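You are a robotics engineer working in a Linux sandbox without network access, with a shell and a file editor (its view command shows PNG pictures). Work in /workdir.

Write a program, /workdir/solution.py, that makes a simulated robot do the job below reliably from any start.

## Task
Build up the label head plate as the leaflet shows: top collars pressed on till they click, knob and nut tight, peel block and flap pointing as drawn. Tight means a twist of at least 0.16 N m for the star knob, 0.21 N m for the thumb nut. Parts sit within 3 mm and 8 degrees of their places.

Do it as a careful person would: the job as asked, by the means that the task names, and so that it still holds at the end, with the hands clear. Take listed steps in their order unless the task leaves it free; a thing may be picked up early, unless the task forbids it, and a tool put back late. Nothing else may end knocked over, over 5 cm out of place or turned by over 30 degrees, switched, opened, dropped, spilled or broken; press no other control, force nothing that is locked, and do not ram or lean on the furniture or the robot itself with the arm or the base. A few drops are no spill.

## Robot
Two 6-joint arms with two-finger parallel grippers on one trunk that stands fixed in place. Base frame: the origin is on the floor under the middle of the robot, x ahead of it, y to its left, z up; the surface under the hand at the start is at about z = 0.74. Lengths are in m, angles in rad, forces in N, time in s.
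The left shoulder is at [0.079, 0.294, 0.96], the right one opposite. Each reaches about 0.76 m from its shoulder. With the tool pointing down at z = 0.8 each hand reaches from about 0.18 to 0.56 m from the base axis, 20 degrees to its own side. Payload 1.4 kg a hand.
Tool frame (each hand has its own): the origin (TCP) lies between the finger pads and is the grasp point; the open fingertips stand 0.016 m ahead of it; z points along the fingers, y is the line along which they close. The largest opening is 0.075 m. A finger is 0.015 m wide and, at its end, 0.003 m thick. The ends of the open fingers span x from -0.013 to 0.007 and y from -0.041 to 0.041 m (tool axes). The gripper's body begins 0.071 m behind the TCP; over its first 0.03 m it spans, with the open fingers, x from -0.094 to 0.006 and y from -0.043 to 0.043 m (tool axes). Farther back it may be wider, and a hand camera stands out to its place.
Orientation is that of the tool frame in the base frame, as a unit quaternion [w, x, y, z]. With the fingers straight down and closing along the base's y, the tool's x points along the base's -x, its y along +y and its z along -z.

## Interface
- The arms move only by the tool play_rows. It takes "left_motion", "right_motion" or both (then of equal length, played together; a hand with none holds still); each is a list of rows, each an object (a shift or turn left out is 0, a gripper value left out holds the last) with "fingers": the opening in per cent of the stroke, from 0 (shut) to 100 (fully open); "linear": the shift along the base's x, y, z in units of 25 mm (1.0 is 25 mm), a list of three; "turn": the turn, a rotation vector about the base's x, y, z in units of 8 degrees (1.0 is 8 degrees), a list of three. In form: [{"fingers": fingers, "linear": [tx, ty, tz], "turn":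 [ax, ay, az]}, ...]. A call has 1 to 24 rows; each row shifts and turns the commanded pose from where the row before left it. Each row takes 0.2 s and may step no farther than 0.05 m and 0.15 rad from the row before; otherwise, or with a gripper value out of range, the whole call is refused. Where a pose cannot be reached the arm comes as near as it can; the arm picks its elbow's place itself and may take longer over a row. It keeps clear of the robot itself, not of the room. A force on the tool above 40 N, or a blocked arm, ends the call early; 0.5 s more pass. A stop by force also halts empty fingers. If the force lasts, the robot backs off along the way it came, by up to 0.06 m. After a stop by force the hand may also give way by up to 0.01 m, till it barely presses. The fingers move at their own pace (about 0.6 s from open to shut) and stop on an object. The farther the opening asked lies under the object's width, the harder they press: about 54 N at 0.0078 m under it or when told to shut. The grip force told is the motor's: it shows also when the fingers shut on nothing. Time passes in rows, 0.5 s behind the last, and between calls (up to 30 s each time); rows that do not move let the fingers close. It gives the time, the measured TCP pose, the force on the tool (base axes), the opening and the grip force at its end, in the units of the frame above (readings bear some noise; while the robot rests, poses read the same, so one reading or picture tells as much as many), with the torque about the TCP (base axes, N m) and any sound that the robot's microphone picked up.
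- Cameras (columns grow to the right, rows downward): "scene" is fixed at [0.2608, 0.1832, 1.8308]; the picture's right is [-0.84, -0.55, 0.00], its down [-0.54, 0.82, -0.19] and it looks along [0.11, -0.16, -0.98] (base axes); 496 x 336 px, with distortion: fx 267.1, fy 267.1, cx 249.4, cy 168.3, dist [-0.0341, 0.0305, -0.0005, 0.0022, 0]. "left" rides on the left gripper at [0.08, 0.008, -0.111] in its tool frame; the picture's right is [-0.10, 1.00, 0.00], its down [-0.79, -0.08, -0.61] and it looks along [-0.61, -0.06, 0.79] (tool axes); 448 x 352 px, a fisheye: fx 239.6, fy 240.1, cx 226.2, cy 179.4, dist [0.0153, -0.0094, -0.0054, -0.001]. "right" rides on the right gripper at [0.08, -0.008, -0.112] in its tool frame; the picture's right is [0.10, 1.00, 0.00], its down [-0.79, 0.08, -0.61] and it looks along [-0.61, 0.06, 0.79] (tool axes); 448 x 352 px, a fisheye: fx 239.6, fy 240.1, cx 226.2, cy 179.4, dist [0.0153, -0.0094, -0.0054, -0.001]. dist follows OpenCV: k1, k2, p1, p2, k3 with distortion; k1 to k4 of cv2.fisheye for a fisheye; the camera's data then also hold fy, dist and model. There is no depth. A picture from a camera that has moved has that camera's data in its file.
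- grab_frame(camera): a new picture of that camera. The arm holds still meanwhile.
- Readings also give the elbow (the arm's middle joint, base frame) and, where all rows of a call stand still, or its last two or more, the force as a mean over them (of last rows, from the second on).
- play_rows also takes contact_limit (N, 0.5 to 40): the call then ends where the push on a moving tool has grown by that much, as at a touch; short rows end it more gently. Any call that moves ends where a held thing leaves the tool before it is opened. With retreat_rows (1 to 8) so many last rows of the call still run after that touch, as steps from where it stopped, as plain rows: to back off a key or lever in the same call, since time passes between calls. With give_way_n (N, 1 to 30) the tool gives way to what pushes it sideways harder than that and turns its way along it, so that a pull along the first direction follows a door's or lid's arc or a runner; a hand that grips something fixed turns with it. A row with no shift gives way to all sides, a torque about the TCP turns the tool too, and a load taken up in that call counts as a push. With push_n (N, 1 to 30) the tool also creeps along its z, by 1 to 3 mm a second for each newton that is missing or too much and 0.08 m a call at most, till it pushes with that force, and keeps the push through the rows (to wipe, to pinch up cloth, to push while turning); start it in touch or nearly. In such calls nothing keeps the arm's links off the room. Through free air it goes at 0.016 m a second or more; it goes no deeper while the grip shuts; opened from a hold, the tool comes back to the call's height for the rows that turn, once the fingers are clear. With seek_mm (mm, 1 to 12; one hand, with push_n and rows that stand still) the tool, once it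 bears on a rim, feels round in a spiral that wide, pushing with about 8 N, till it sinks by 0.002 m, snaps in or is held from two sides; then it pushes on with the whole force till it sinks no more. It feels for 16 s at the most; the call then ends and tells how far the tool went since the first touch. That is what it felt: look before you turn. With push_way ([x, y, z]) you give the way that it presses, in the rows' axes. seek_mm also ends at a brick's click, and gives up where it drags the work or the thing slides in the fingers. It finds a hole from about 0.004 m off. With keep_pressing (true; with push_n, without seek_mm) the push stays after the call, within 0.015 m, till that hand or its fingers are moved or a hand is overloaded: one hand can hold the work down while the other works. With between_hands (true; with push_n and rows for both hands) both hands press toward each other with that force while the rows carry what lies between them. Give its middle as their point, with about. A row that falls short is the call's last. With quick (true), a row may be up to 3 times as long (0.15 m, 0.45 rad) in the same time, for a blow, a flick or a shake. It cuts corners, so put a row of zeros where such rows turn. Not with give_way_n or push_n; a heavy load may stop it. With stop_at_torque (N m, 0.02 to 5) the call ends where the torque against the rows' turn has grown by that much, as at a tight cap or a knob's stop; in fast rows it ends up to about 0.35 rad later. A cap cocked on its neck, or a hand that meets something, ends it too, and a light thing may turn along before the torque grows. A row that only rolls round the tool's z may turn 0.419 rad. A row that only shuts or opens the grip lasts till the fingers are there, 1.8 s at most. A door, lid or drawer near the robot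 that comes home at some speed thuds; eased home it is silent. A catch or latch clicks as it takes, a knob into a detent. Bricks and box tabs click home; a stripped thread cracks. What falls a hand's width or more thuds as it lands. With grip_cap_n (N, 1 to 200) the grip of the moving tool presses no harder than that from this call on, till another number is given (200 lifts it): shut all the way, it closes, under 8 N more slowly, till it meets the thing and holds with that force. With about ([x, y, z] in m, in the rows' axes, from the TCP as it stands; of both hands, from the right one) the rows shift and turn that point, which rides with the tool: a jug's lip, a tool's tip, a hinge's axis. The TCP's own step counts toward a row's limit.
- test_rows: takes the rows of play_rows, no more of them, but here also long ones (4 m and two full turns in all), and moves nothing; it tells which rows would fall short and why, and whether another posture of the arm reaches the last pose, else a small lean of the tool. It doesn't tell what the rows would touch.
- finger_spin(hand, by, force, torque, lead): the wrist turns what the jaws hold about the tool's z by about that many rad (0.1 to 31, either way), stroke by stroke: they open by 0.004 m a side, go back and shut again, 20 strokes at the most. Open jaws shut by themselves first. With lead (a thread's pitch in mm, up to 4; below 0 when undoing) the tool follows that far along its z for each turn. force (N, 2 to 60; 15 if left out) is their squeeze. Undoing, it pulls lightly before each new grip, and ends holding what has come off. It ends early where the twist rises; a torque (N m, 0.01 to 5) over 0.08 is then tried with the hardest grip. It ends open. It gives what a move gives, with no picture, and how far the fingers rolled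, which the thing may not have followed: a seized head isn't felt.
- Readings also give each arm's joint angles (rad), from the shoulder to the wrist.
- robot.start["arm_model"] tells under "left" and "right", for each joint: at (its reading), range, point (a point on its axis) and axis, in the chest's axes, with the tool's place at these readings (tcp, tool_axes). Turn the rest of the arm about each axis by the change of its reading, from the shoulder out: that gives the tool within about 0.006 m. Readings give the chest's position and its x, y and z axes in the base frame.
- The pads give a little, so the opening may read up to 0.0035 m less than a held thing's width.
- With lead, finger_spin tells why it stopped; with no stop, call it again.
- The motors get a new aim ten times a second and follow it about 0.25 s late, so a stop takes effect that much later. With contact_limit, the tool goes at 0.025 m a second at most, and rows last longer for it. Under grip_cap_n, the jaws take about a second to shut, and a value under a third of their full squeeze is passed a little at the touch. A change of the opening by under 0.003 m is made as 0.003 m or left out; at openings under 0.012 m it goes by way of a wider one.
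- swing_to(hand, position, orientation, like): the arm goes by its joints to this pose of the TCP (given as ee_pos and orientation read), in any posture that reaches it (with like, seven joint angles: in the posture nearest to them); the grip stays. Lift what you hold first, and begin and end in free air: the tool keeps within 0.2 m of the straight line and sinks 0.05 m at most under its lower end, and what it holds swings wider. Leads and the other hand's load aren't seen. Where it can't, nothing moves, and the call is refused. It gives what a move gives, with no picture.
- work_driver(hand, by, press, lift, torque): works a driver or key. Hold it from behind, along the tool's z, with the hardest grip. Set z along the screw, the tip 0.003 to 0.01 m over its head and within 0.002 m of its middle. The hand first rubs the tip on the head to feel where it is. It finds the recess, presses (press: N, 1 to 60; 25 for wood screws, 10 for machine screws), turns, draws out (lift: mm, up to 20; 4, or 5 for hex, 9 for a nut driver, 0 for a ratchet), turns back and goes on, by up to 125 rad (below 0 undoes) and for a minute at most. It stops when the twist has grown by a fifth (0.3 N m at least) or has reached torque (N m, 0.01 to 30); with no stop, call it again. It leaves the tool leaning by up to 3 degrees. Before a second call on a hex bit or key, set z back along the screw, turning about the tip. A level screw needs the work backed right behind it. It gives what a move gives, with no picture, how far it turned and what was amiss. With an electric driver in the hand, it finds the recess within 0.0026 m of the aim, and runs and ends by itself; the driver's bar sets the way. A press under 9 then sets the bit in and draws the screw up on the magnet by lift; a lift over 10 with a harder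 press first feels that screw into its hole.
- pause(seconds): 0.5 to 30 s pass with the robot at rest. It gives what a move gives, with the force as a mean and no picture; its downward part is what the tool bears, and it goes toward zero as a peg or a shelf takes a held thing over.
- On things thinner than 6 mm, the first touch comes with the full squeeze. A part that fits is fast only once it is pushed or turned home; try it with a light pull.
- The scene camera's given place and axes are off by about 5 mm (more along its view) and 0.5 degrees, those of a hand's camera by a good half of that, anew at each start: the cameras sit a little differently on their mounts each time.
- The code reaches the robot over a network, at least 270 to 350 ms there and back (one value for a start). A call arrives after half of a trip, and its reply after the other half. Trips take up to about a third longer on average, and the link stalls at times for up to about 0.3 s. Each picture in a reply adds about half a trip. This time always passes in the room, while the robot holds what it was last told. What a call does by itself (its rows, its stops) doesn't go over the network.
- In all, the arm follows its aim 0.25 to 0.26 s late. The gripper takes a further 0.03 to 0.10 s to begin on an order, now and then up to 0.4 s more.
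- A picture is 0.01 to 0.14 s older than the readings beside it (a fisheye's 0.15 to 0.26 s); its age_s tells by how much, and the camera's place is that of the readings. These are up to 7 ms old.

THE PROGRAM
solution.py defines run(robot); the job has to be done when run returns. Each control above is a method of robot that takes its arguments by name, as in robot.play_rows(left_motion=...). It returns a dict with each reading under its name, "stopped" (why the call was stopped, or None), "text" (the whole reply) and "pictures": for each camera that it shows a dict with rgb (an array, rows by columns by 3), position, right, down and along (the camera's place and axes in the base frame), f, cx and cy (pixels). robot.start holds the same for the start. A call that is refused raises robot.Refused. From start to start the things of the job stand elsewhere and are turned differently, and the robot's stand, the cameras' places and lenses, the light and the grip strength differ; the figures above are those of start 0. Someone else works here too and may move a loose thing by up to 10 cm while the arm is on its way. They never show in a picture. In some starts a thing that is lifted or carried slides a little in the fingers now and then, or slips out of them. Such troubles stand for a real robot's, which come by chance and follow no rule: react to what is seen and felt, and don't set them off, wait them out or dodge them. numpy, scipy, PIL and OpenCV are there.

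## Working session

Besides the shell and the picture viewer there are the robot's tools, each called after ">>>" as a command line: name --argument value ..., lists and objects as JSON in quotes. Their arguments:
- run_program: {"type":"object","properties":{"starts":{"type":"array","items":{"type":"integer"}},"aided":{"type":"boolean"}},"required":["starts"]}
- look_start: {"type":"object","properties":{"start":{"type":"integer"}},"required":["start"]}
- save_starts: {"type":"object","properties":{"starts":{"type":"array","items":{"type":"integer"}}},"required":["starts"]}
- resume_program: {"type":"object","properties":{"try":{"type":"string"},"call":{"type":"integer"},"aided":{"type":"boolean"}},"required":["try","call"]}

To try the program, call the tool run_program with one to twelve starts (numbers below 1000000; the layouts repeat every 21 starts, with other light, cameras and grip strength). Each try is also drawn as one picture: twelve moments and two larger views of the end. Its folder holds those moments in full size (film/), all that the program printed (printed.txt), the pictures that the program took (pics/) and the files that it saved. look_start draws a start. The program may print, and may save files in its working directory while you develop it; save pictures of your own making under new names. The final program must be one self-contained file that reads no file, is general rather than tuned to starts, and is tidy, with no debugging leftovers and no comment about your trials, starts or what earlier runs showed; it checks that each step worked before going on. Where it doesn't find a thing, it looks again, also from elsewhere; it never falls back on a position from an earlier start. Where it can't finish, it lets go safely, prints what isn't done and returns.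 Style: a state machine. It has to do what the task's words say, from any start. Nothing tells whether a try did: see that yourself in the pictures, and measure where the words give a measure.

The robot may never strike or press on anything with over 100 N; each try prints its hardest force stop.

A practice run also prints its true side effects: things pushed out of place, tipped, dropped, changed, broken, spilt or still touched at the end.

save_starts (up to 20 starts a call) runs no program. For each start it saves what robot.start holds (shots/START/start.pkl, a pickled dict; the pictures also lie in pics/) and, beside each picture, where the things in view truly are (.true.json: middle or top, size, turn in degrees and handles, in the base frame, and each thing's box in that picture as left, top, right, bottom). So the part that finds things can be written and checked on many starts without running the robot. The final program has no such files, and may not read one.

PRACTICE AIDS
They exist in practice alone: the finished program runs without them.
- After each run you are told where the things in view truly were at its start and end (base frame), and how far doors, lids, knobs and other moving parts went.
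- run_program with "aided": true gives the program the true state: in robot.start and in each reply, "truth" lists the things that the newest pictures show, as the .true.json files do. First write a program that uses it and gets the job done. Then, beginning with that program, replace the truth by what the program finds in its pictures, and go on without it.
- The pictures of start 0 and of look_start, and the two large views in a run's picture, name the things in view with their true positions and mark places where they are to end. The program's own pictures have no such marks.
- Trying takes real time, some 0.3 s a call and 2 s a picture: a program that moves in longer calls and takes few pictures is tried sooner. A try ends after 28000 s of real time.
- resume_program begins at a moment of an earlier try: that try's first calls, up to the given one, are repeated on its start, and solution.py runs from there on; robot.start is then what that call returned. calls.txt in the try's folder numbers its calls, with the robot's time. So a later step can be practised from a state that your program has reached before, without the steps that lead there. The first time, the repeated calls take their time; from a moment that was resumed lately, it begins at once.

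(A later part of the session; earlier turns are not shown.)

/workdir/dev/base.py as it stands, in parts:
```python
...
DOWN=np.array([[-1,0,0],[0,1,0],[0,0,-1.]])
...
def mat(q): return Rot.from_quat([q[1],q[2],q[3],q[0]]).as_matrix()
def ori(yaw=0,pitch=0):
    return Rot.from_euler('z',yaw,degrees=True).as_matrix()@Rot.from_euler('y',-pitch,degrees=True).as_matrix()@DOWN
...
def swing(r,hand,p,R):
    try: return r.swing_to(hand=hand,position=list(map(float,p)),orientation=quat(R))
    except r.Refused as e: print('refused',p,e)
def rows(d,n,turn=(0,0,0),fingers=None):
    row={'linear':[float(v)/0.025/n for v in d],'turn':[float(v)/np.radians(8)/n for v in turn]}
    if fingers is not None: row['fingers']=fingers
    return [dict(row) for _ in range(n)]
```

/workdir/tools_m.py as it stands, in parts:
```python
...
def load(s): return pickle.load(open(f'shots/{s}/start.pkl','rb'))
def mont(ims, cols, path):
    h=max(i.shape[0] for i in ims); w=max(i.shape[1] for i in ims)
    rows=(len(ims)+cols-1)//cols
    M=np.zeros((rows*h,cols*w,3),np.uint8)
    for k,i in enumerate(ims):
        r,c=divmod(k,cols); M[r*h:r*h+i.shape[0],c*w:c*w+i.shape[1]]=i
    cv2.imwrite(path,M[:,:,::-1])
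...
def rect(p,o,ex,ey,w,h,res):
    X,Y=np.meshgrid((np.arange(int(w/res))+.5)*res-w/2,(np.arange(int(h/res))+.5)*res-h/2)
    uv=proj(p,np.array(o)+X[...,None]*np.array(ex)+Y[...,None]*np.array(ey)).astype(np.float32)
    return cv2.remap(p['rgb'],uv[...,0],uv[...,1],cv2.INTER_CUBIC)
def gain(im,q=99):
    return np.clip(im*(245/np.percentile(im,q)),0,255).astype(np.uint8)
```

```bash
cd /workdir; python3 -c "
from tools_m import *
L=[x[2]['pictures']['right'] for x in pickle.load(open('runs/005_start3/log.pkl','rb')) if x[0]=='grab_frame']
L4=[x['pictures']['right'] for x in pickle.load(open('runs/004_start3/log.pkl','rb'))]
ims=[]
for p in [L[4],L[7],L[0],L[3],L4[-1],L4[1]][0:]:
    ims.append(gain(rect(p,[0.683+0.075,-0.251,0.74+0.13],[0,-1,0],[-0.5,0,-0.866],0.46,0.34,0.0005)))
mont(ims,2,'tmp/a.png')
"
```

```text
(no output)
```

View /workdir/tmp/a.png

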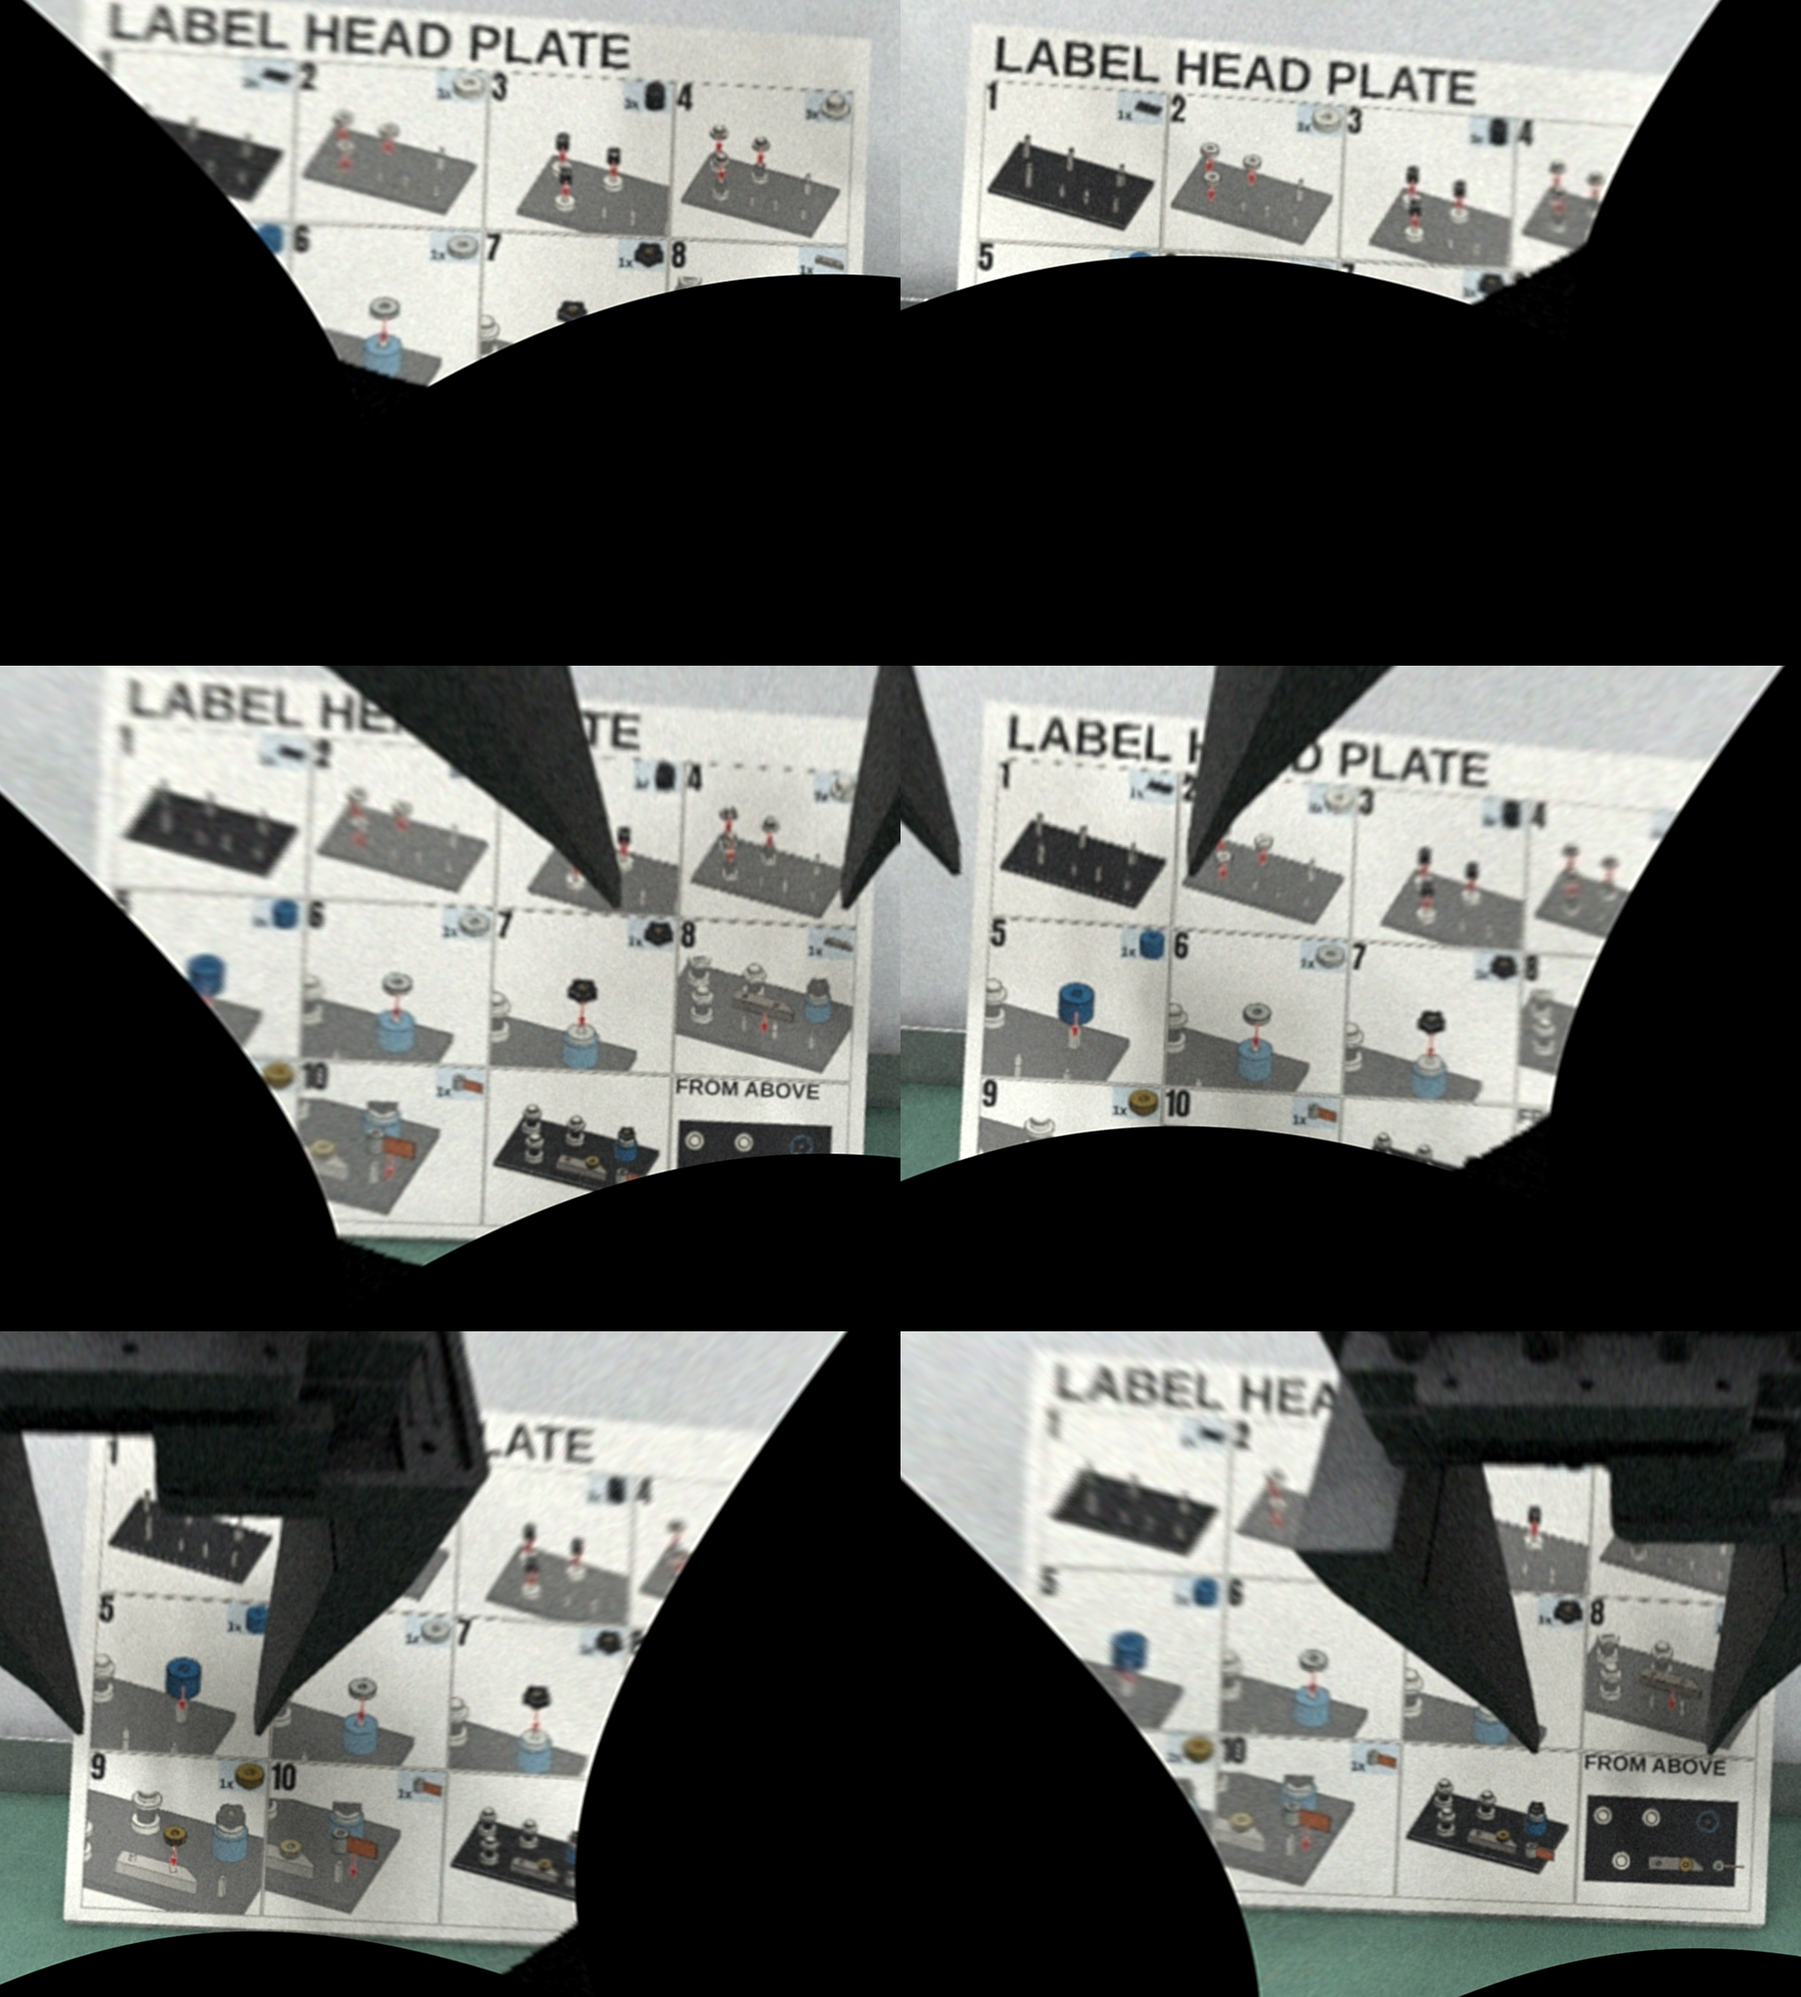

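```bash
cd /workdir; cat dev/base.py - > solution.py <<'E'
def main(r):
    H='right'
    def show(tag,a):
        print(tag,'t',a['t'],np.array(a[H+'_ee_pos'])*1000,np.degrees(Rot.from_matrix(mat(a[H+'_orientation'])@DOWN.T).as_rotvec()).round(2),a[H+'_ft_force'],a['stopped'])
    def play(m,**k): return r.play_rows(right_motion=m,**k)
    a=swing(r,H,[0.42,-0.275,0.85],ori()); show('swing',a)
    a=play(rows([0,0,0],3,fingers=0)); show('zero',a)
    print(a['text'],a.keys(),a['pictures'].keys())
    a=play(rows([0,0,0],3)); show('zero',a)
    for ax in range(3):
        for s in (1,1,1,1,1,-1,-1,-1,-1,-1,-1,-1):
            d=np.zeros(3); d[ax]=s*0.002
            a=play(rows(d,1)); show(f'{ax} {s}',a)
    a=play(rows([0,0,-0.06],4)); show('down',a)
    a=play(rows([0,0,-0.05],10),contact_limit=4); show('touch',a); print(a['text'])
    a=play(rows([0,0,0],2)); show('zero',a)
    a=play(rows([0,0,0.007],2)); show('up',a)
    for i in range(6):
        a=play(rows([0,0.01,0],4)); show('push',a)
    a=play(rows([0,-0.01,0.0],4)); show('back',a)
    a=play(rows([0,0,0.1],4)); show('up',a)
E
```

```text
(no output)
```

>>> run_program --starts '[3]'

```text
start 3: the program ran to its end; ended at 59 s after 51 calls; force stops 0; side effects: none; picture: runs/006_start3/film.png
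truly, at the start (base frame, m): label head plate middle [0.388, -0.161, 0.774], turned -6.0 degrees; flat collar middle [0.457, 0.153, 0.75], turned -80.0 degrees; guide roller middle [0.524, 0.165, 0.757], turned -80.0 degrees; flat collar middle [0.468, 0.088, 0.75], turned -80.0 degrees; guide roller middle [0.535, 0.1, 0.757], turned -80.0 degrees; flat collar middle [0.479, 0.023, 0.75], turned -80.0 degrees; guide roller middle [0.546, 0.035, 0.757], turned -80.0 degrees; drive roller middle [0.309, -0.345, 0.761], turned -90.0 degrees; clamp disc middle [0.308, -0.411, 0.748], turned -90.0 degrees; peel block middle [0.377, -0.381, 0.753], turned -90.0 degrees; wipe-down flap middle [0.443, -0.373, 0.757], turned -90.0 degrees; clip-on collar middle [0.591, 0.176, 0.753], turned 10.0 degrees; clip-on collar middle [0.602, 0.111, 0.753], turned 10.0 degrees; clip-on collar middle [0.613, 0.046, 0.753], turned 10.0 degrees; star knob middle [0.308, -0.473, 0.753], turned 0.0 degrees; thumb nut middle [0.44, -0.478, 0.752], turned 0.0 degrees
truly, at the end (base frame, m): label head plate middle [0.388, -0.161, 0.774], turned -6.0 degrees; flat collar middle [0.457, 0.153, 0.75], turned -80.0 degrees; guide roller middle [0.524, 0.165, 0.757], turned -80.0 degrees; flat collar middle [0.468, 0.088, 0.75], turned -80.0 degrees; guide roller middle [0.535, 0.1, 0.757], turned -80.0 degrees; flat collar middle [0.479, 0.023, 0.75], turned -80.0 degrees; guide roller middle [0.546, 0.035, 0.757], turned -80.0 degrees; drive roller middle [0.309, -0.345, 0.761], turned -90.0 degrees; clamp disc middle [0.308, -0.411, 0.748], turned -90.0 degrees; peel block middle [0.377, -0.381, 0.753], turned -90.0 degrees; wipe-down flap middle [0.443, -0.373, 0.757], turned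 -90.0 degrees; clip-on collar middle [0.591, 0.176, 0.753], turned 10.0 degrees; clip-on collar middle [0.602, 0.111, 0.753], turned 10.0 degrees; clip-on collar middle [0.613, 0.046, 0.753], turned 10.0 degrees; star knob middle [0.308, -0.473, 0.753], turned 0.0 degrees; thumb nut middle [0.44, -0.478, 0.752], turned 0.0 degrees
3, -0.4, 0.1] None
2 -1 t 35.2 [ 415.5 -277.3  856.3] [ 0.23  0.34 -0.11] [2.9, 0.8, 1.7] None
2 -1 t 36.2 [ 416.3 -276.6  855.2] [0.23 0.11 0.  ] [-4.2, -0.3, 0.3] None
2 -1 t 37.2 [ 416.7 -277.2  854. ] [ 0.23 -0.11 -0.11] [0.9, 1.1, 2.3] None
2 -1 t 38.2 [ 417.  -276.9  851.6] [ 0.23 -0.11 -0.11] [0.0, 0.6, 0.8] None
2 -1 t 39.2 [ 416.1 -277.1  849.8] [ 0.23  0.   -0.11] [0.1, 0.3, 0.4] None
2 -1 t 40.1 [ 416.4 -277.3  848.1] [ 0.23  0.   -0.11] [-0.8, 0.9, 0.5] None
down t 41.7 [ 417.7 -277.4  789. ] [ 0.23 -0.11  0.  ] [-1.8, 0.9, 1.5] None
touch t 43.8 [ 415.7 -279.   764.4] [ 0.23  0.11 -0.11] [0.3, 0.6, -0.3] stopped in row 6 (right hand): the force on the tool changed by as much as was asked; the commanded pose now lies on the row's line, as far along as the tool got
t: 43.8
left_ee_pos: [0.2973, 0.3998, 0.9641]
left_orientation: [-0.005, 0.001, 1.0, 0.008]
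left_ft_force: [0.1, 0.6, 0.0]
left_moment: [0.02, 0.01, -0.02]
left_finger_gap: 0.075
left_grasp_force: 0.1
left_joint angles: [-0.332, 0.106, 0.0, 1.778, 1.26, 1.588, -0.333]
left_elbow: [0.1049, 0.3161, 1.2231]
right_ee_pos: [0.4157, -0.279, 0.7644]
right_orientation: [-0.001, 0.001, 1.0, 0.002]
right_ft_force: [0.3, 0.6, -0.3]
right_moment: [-0.03, 0.05, -0.02]
right_finger_gap: 0.0
right_grasp_force: 36.9
right_joint angles: [0.051, 0.74, 0.0, 1.709, 0.693, 1.567, 0.054]
right_elbow: [0.2579, -0.2899, 1.1548]
right joints allow a turn about the tool's z of: [2.094, -2.094]
chest position: [-0.0, 0.0001, 0.9599]
chest axes: [[1.0, 0.0, 0.0], [0.0, 1.0, 0.0], [0.0, 0.0, 1.0]]
stopped in row 6 (right hand): the force on the tool changed by as much as was asked; the commanded pose now lies on the row's line, as far along as the tool got
zero t 45.0 [ 415.8 -278.9  764.5] [ 0.23  0.   -0.11] [1.7, -0.3, -0.5] None
up t 46.2 [ 414.6 -278.8  769.3] [ 0.23  0.23 -0.11] [-1.2, 0.1, -1.3] None
push t 47.8 [ 413.6 -270.6  770.2] [0.23 0.34 0.  ] [0.4, 0.6, -1.6] None
push t 49.5 [ 415.9 -259.5  771.9] [ 0.23 -0.11  0.  ] [6.3, 0.7, -2.5] None
push t 51.1 [ 415.8 -249.8  773.1] [ 0.34 -0.11  0.  ] [-2.7, -0.8, -0.8] None
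push t 52.7 [ 416.2 -239.4  773.5] [ 0.34 -0.34 -0.11] [-5.7, -1.9, 1.3] None
push t 54.3 [ 416.1 -229.1  773.6] [ 0.34 -0.46  0.  ] [-1.5, -1.1, 0.3] None
push t 55.9 [ 417.1 -219.8  773.9] [ 0.34 -0.46  0.  ] [-0.8, -1.2, 0.6] None
back t 57.5 [ 413.1 -227.9  771.4] [ 0.23  0.34 -0.23] [-2.8, 0.4, 0.3] None
up t 59.0 [ 414.9 -229.1  869.8] [ 0.11  0.34 -0.23] [-3.9, 0.1, -2.5] None
```

```bash
cd /workdir; cat $(ls -d runs/*|tail -1)/printed.txt | grep -v '^left_'
```

```text
swing t 1.1 [ 418.3 -275.2  847.1] [ 0.11  0.57 -0.11] [-4.3, -1.0, -2.0] None
zero t 2.9 [ 418.8 -275.4  847.6] [ 0.23  0.57 -0.11] [0.0, -1.1, -0.9] None
t: 2.9
right_ee_pos: [0.4188, -0.2754, 0.8476]
right_orientation: [-0.005, 0.001, 1.0, 0.002]
right_ft_force: [0.0, -1.1, -0.9]
right_mean force: [-0.73, -0.18, -0.94]
right_moment: [-0.01, 0.03, 0.0]
right_finger_gap: 0.0
right_grasp_force: 36.6
right_joint angles: [0.059, 0.604, 0.0, 1.569, 0.977, 1.567, 0.061]
right_elbow: [0.23, -0.29, 1.1769]
right joints allow a turn about the tool's z of: [2.094, -2.094]
chest position: [-0.0, 0.0001, 0.9599]
chest axes: [[1.0, 0.0, 0.0], [0.0, 1.0, 0.0], [0.0, 0.0, 1.0]] dict_keys(['stopped', 'text', 't', 'left_ee_pos', 'left_orientation', 'left_ft_force', 'left_mean force', 'left_moment', 'left_finger_gap', 'left_grasp_force', 'left_joint angles', 'left_elbow', 'right_ee_pos', 'right_orientation', 'right_ft_force', 'right_mean force', 'right_moment', 'right_finger_gap', 'right_grasp_force', 'right_joint angles', 'right_elbow', "right joints allow a turn about the tool's z of", 'chest position', 'chest axes', 'pictures']) dict_keys([])
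zero t 4.3 [ 418.8 -275.4  847.7] [ 0.23  0.46 -0.11] [0.1, -0.6, -0.3] None
0 1 t 5.3 [ 421.1 -274.9  849.3] [ 0.23  0.23 -0.11] [-6.6, -1.2, -1.4] None
0 1 t 6.4 [ 423.8 -275.5  851.5] [ 0.23 -0.23 -0.11] [-2.6, -0.5, -0.6] None
0 1 t 7.4 [ 425.8 -274.7  850.9] [ 0.23 -0.23 -0.11] [-2.6, -0.7, -0.1] None
0 1 t 8.3 [ 427.5 -274.3  850.4] [ 0.23 -0.23 -0.11] [-7.9, -1.5, -0.2] None
0 1 t 9.3 [ 429.3 -274.7  850.5] [ 0.23 -0.23 -0.11] [-2.1, -0.3, -1.0] None
0 -1 t 10.3 [ 429.2 -274.8  850.6] [ 0.23 -0.23 -0.11] [0.8, 0.6, 0.5] None
0 -1 t 11.3 [ 424.4 -274.9  847.5] [0.23 0.46 0.  ] [7.4, -0.7, -0.2] None
0 -1 t 12.3 [ 422.3 -275.3  847.7] [ 0.23  0.46 -0.11] [2.3, 0.8, -0.3] None
0 -1 t 13.3 [ 420.6 -274.9  846.8] [ 0.11  0.57 -0.11] [1.8, -0.4, 0.0] None
0 -1 t 14.3 [ 419.8 -275.2  847.2] [ 0.23  0.46 -0.11] [2.2, 0.2, -0.8] None
0 -1 t 15.3 [ 418.  -275.   847.7] [0.23 0.46 0.  ] [8.7, 0.6, 1.0] None
0 -1 t 16.3 [ 414.6 -275.2  847.4] [0.11 0.57 0.  ] [1.5, -0.2, -0.2] None
1 1 t 17.3 [ 414.2 -273.4  847.4] [0.11 0.69 0.11] [-0.4, -0.9, -0.5] None
1 1 t 18.3 [ 414.2 -271.6  847.7] [0.23 0.57 0.11] [-0.7, -0.6, -0.7] None
1 1 t 19.2 [ 414.1 -270.1  847.3] [0.23 0.57 0.11] [-0.4, 0.1, -1.0] None
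1 1 t 20.2 [ 415.3 -268.2  848.2] [0.23 0.34 0.11] [-7.7, -1.8, -0.9] None
1 1 t 21.2 [ 415.7 -266.6  848.4] [0.23 0.34 0.11] [-0.5, -0.2, -0.3] None
1 -1 t 22.2 [ 415.9 -267.4  848.6] [0.23 0.34 0.  ] [0.7, 0.2, -0.4] None
1 -1 t 23.2 [ 415.9 -267.8  848.6] [ 0.23  0.34 -0.11] [0.2, 1.2, -1.0] None
1 -1 t 24.2 [ 416.1 -268.6  848.7] [ 0.23  0.34 -0.11] [-0.1, 0.2, 0.3] None
1 -1 t 25.2 [ 416.1 -270.3  848.7] [ 0.23  0.34 -0.11] [1.1, 0.0, -0.8] None
1 -1 t 26.1 [ 416.1 -273.2  848.7] [ 0.23  0.34 -0.11] [-1.3, 0.8, -1.2] None
1 -1 t 27.1 [ 416.4 -274.6  848.9] [ 0.23  0.34 -0.11] [2.1, 0.4, 0.2] None
1 -1 t 28.1 [ 416.7 -277.   849.1] [ 0.23  0.23 -0.11] [7.4, 2.2, -0.8] None
2 1 t 29.1 [ 415.5 -276.7  848.7] [ 0.11  0.46 -0.11] [-0.5, -0.5, -1.0] None
2 1 t 30.1 [ 415.3 -276.8  850.5] [ 0.11  0.46 -0.11] [-0.4, 0.0, -2.0] None
2 1 t 31.1 [ 414.8 -277.   851.9] [ 0.11  0.46 -0.11] [-0.5, -0.6, -0.7] None
2 1 t 32.2 [ 415.  -276.9  854.2] [ 0.11  0.34 -0.11] [-0.4, 0.5, -2.8] None
2 1 t 33.2 [ 414.1 -276.3  855.7] [0.11 0.57 0.  ] [-4.4, -1.1, -2.0] None
2 -1 t 34.2 [ 414.7 -277.1  856.7] [ 0.11  0.34 -0.11] [0.3, -0.4, 0.1] None
2 -1 t 35.2 [ 415.5 -277.3  856.3] [ 0.23  0.34 -0.11] [2.9, 0.8, 1.7] None
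2 -1 t 36.2 [ 416.3 -276.6  855.2] [0.23 0.11 0.  ] [-4.2, -0.3, 0.3] None
2 -1 t 37.2 [ 416.7 -277.2  854. ] [ 0.23 -0.11 -0.11] [0.9, 1.1, 2.3] None
2 -1 t 38.2 [ 417.  -276.9  851.6] [ 0.23 -0.11 -0.11] [0.0, 0.6, 0.8] None
2 -1 t 39.2 [ 416.1 -277.1  849.8] [ 0.23  0.   -0.11] [0.1, 0.3, 0.4] None
2 -1 t 40.1 [ 416.4 -277.3  848.1] [ 0.23  0.   -0.11] [-0.8, 0.9, 0.5] None
down t 41.7 [ 417.7 -277.4  789. ] [ 0.23 -0.11  0.  ] [-1.8, 0.9, 1.5] None
touch t 43.8 [ 415.7 -279.   764.4] [ 0.23  0.11 -0.11] [0.3, 0.6, -0.3] stopped in row 6 (right hand): the force on the tool changed by as much as was asked; the commanded pose now lies on the row's line, as far along as the tool got
t: 43.8
right_ee_pos: [0.4157, -0.279, 0.7644]
right_orientation: [-0.001, 0.001, 1.0, 0.002]
right_ft_force: [0.3, 0.6, -0.3]
right_moment: [-0.03, 0.05, -0.02]
right_finger_gap: 0.0
right_grasp_force: 36.9
right_joint angles: [0.051, 0.74, 0.0, 1.709, 0.693, 1.567, 0.054]
right_elbow: [0.2579, -0.2899, 1.1548]
right joints allow a turn about the tool's z of: [2.094, -2.094]
chest position: [-0.0, 0.0001, 0.9599]
chest axes: [[1.0, 0.0, 0.0], [0.0, 1.0, 0.0], [0.0, 0.0, 1.0]]
stopped in row 6 (right hand): the force on the tool changed by as much as was asked; the commanded pose now lies on the row's line, as far along as the tool got
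zero t 45.0 [ 415.8 -278.9  764.5] [ 0.23  0.   -0.11] [1.7, -0.3, -0.5] None
up t 46.2 [ 414.6 -278.8  769.3] [ 0.23  0.23 -0.11] [-1.2, 0.1, -1.3] None
push t 47.8 [ 413.6 -270.6  770.2] [0.23 0.34 0.  ] [0.4, 0.6, -1.6] None
push t 49.5 [ 415.9 -259.5  771.9] [ 0.23 -0.11  0.  ] [6.3, 0.7, -2.5] None
push t 51.1 [ 415.8 -249.8  773.1] [ 0.34 -0.11  0.  ] [-2.7, -0.8, -0.8] None
push t 52.7 [ 416.2 -239.4  773.5] [ 0.34 -0.34 -0.11] [-5.7, -1.9, 1.3] None
push t 54.3 [ 416.1 -229.1  773.6] [ 0.34 -0.46  0.  ] [-1.5, -1.1, 0.3] None
push t 55.9 [ 417.1 -219.8  773.9] [ 0.34 -0.46  0.  ] [-0.8, -1.2, 0.6] None
back t 57.5 [ 413.1 -227.9  771.4] [ 0.23  0.34 -0.23] [-2.8, 0.4, 0.3] None
up t 59.0 [ 414.9 -229.1  869.8] [ 0.11  0.34 -0.23] [-3.9, 0.1, -2.5] None
```

```bash
cd /workdir; cat >> dev/base.py <<'E'
CAM={'right':np.array([0.08,-0.008,-0.112]),'left':np.array([0.08,0.008,-0.111])}
def camshot(r,hand,cam,R):
    a=swing(r,hand,np.array(cam)-R@CAM[hand],R)
    if a:
        r.pause(seconds=0.5); return r.grab_frame(camera=hand)
E
cat dev/base.py - > solution.py <<'E'
def main(r):
    H='right'
    for cam,yaw,t in (([0.30,-0.2,1.05],20,0),([0.36,-0.15,1.0],20,0),([0.33,-0.12,0.98],-20,0),([0.36,-0.25,0.98],60,0),([0.40,-0.2,0.98],0,0),([0.4,-0.1,0.96],20,20),
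            ([0.25,-0.2,0.92],20,30),([0.28,-0.22,0.87],20,45),([0.33,-0.28,0.87],40,45),([0.37,-0.25,0.86],30,48),([0.42,-0.19,0.86],20,48),([0.42,-0.12,0.86],20,48),([0.34,-0.17,0.86],20,48),([0.30,-0.12,0.86],10,48),([0.38,-0.08,0.86],10,48),
            ([0.40,-0.40,0.92],-10,10),([0.40,-0.40,0.84],-10,42),([0.37,-0.47,0.83],-10,42),([0.46,-0.48,0.83],-10,42),([0.48,-0.42,0.83],-10,42),([0.52,-0.45,0.82],-10,42),([0.40,-0.46,0.88],-10,10),([0.49,-0.47,0.86],-10,25)):
        camshot(r,H,cam,ori(yaw,t))
    swing(r,H,[0.3,-0.4,0.95],ori())
    H='left'
    for cam,yaw,t in (([0.38,0.2,0.95],-10,10),([0.42,0.2,0.89],-10,10),([0.36,0.2,0.83],-10,42),([0.43,0.2,0.83],-10,42),([0.50,0.17,0.82],-10,42),([0.52,0.17,0.86],-10,25),([0.46,0.19,0.87],-10,15)):
        camshot(r,H,cam,ori(yaw,t))
E
```

```text
(no output)
```

>>> run_program --starts '[2]'

```text
start 2: the program ran to its end; ended at 95 s after 89 calls; force stops 0; side effects: none; picture: runs/007_start2/film.png
truly, at the start (base frame, m): label head plate middle [0.424, -0.135, 0.774], turned -139.0 degrees; flat collar middle [0.456, 0.263, 0.75], turned -107.0 degrees; guide roller middle [0.522, 0.243, 0.757], turned -107.0 degrees; flat collar middle [0.438, 0.199, 0.75], turned -107.0 degrees; guide roller middle [0.503, 0.18, 0.757], turned -107.0 degrees; flat collar middle [0.419, 0.136, 0.75], turned -107.0 degrees; guide roller middle [0.484, 0.117, 0.757], turned -107.0 degrees; drive roller middle [0.453, -0.375, 0.761], turned -114.0 degrees; clamp disc middle [0.427, -0.436, 0.748], turned -114.0 degrees; peel block middle [0.501, -0.435, 0.753], turned -114.0 degrees; wipe-down flap middle [0.565, -0.453, 0.757], turned -114.0 degrees; clip-on collar middle [0.587,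 0.224, 0.753], turned -17.0 degrees; clip-on collar middle [0.568, 0.161, 0.753], turned -17.0 degrees; clip-on collar middle [0.549, 0.097, 0.753], turned -17.0 degrees; star knob middle [0.402, -0.492, 0.753], turned -24.0 degrees; thumb nut middle [0.521, -0.549, 0.752], turned -24.0 degrees
truly, at the end (base frame, m): label head plate middle [0.424, -0.135, 0.774], turned -139.0 degrees; flat collar middle [0.456, 0.263, 0.75], turned -107.0 degrees; guide roller middle [0.522, 0.243, 0.757], turned -107.0 degrees; flat collar middle [0.438, 0.199, 0.75], turned -107.0 degrees; guide roller middle [0.503, 0.18, 0.757], turned -107.0 degrees; flat collar middle [0.419, 0.136, 0.75], turned -107.0 degrees; guide roller middle [0.484, 0.117, 0.757], turned -107.0 degrees; drive roller middle [0.452, -0.375, 0.761], turned -114.0 degrees; clamp disc middle [0.426, -0.436, 0.748], turned -114.0 degrees; peel block middle [0.501, -0.435, 0.753], turned -114.0 degrees; wipe-down flap middle [0.549, -0.471, 0.751], turned -104.0 degrees; clip-on collar middle [0.587, 0.224, 0.753], turned -17.0 degrees; clip-on collar middle [0.568, 0.161, 0.753], turned -17.0 degrees; clip-on collar middle [0.549, 0.097, 0.753], turned -17.0 degrees; star knob middle [0.401, -0.493, 0.753], turned -24.0 degrees; thumb nut middle [0.521, -0.549, 0.752], turned -24.0 degrees
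refused [0.6362 0.1414 0.7932] it found no way there; nothing moved
```

```bash
cd /workdir; cat >> tools_m.py <<'E'
import glob
def rundir(n=None):
    return sorted(glob.glob('runs/*'))[-1] if n is None else glob.glob(f'runs/{n:03d}_*')[0]
def log(n=None): return pickle.load(open(rundir(n)+'/log.pkl','rb'))
def pics(n=None): return [list(x[2]['pictures'].values())[0] for x in log(n) if x[0]=='grab_frame']
def up(im,f): return cv2.resize(im,None,fx=f,fy=f,interpolation=cv2.INTER_CUBIC)
def gam(im,g=0.6): return (255*(im/255.)**g).astype(np.uint8)
def lab(im,s):
    im=np.ascontiguousarray(im); cv2.putText(im,str(s),(3,15),0,0.55,(255,255,0),1); return im
E
python3 -c "
from tools_m import *
P=pics(); print(len(P))
mont([lab(up(gam(p['rgb'][:270],.8),1.4),i) for i,p in enumerate(P[:15])],3,'tmp/a.png')
mont([lab(up(gam(p['rgb'][:270],.8),1.4),i+15) for i,p in enumerate(P[15:])],3,'tmp/b.png')
"
```

```text
29
```

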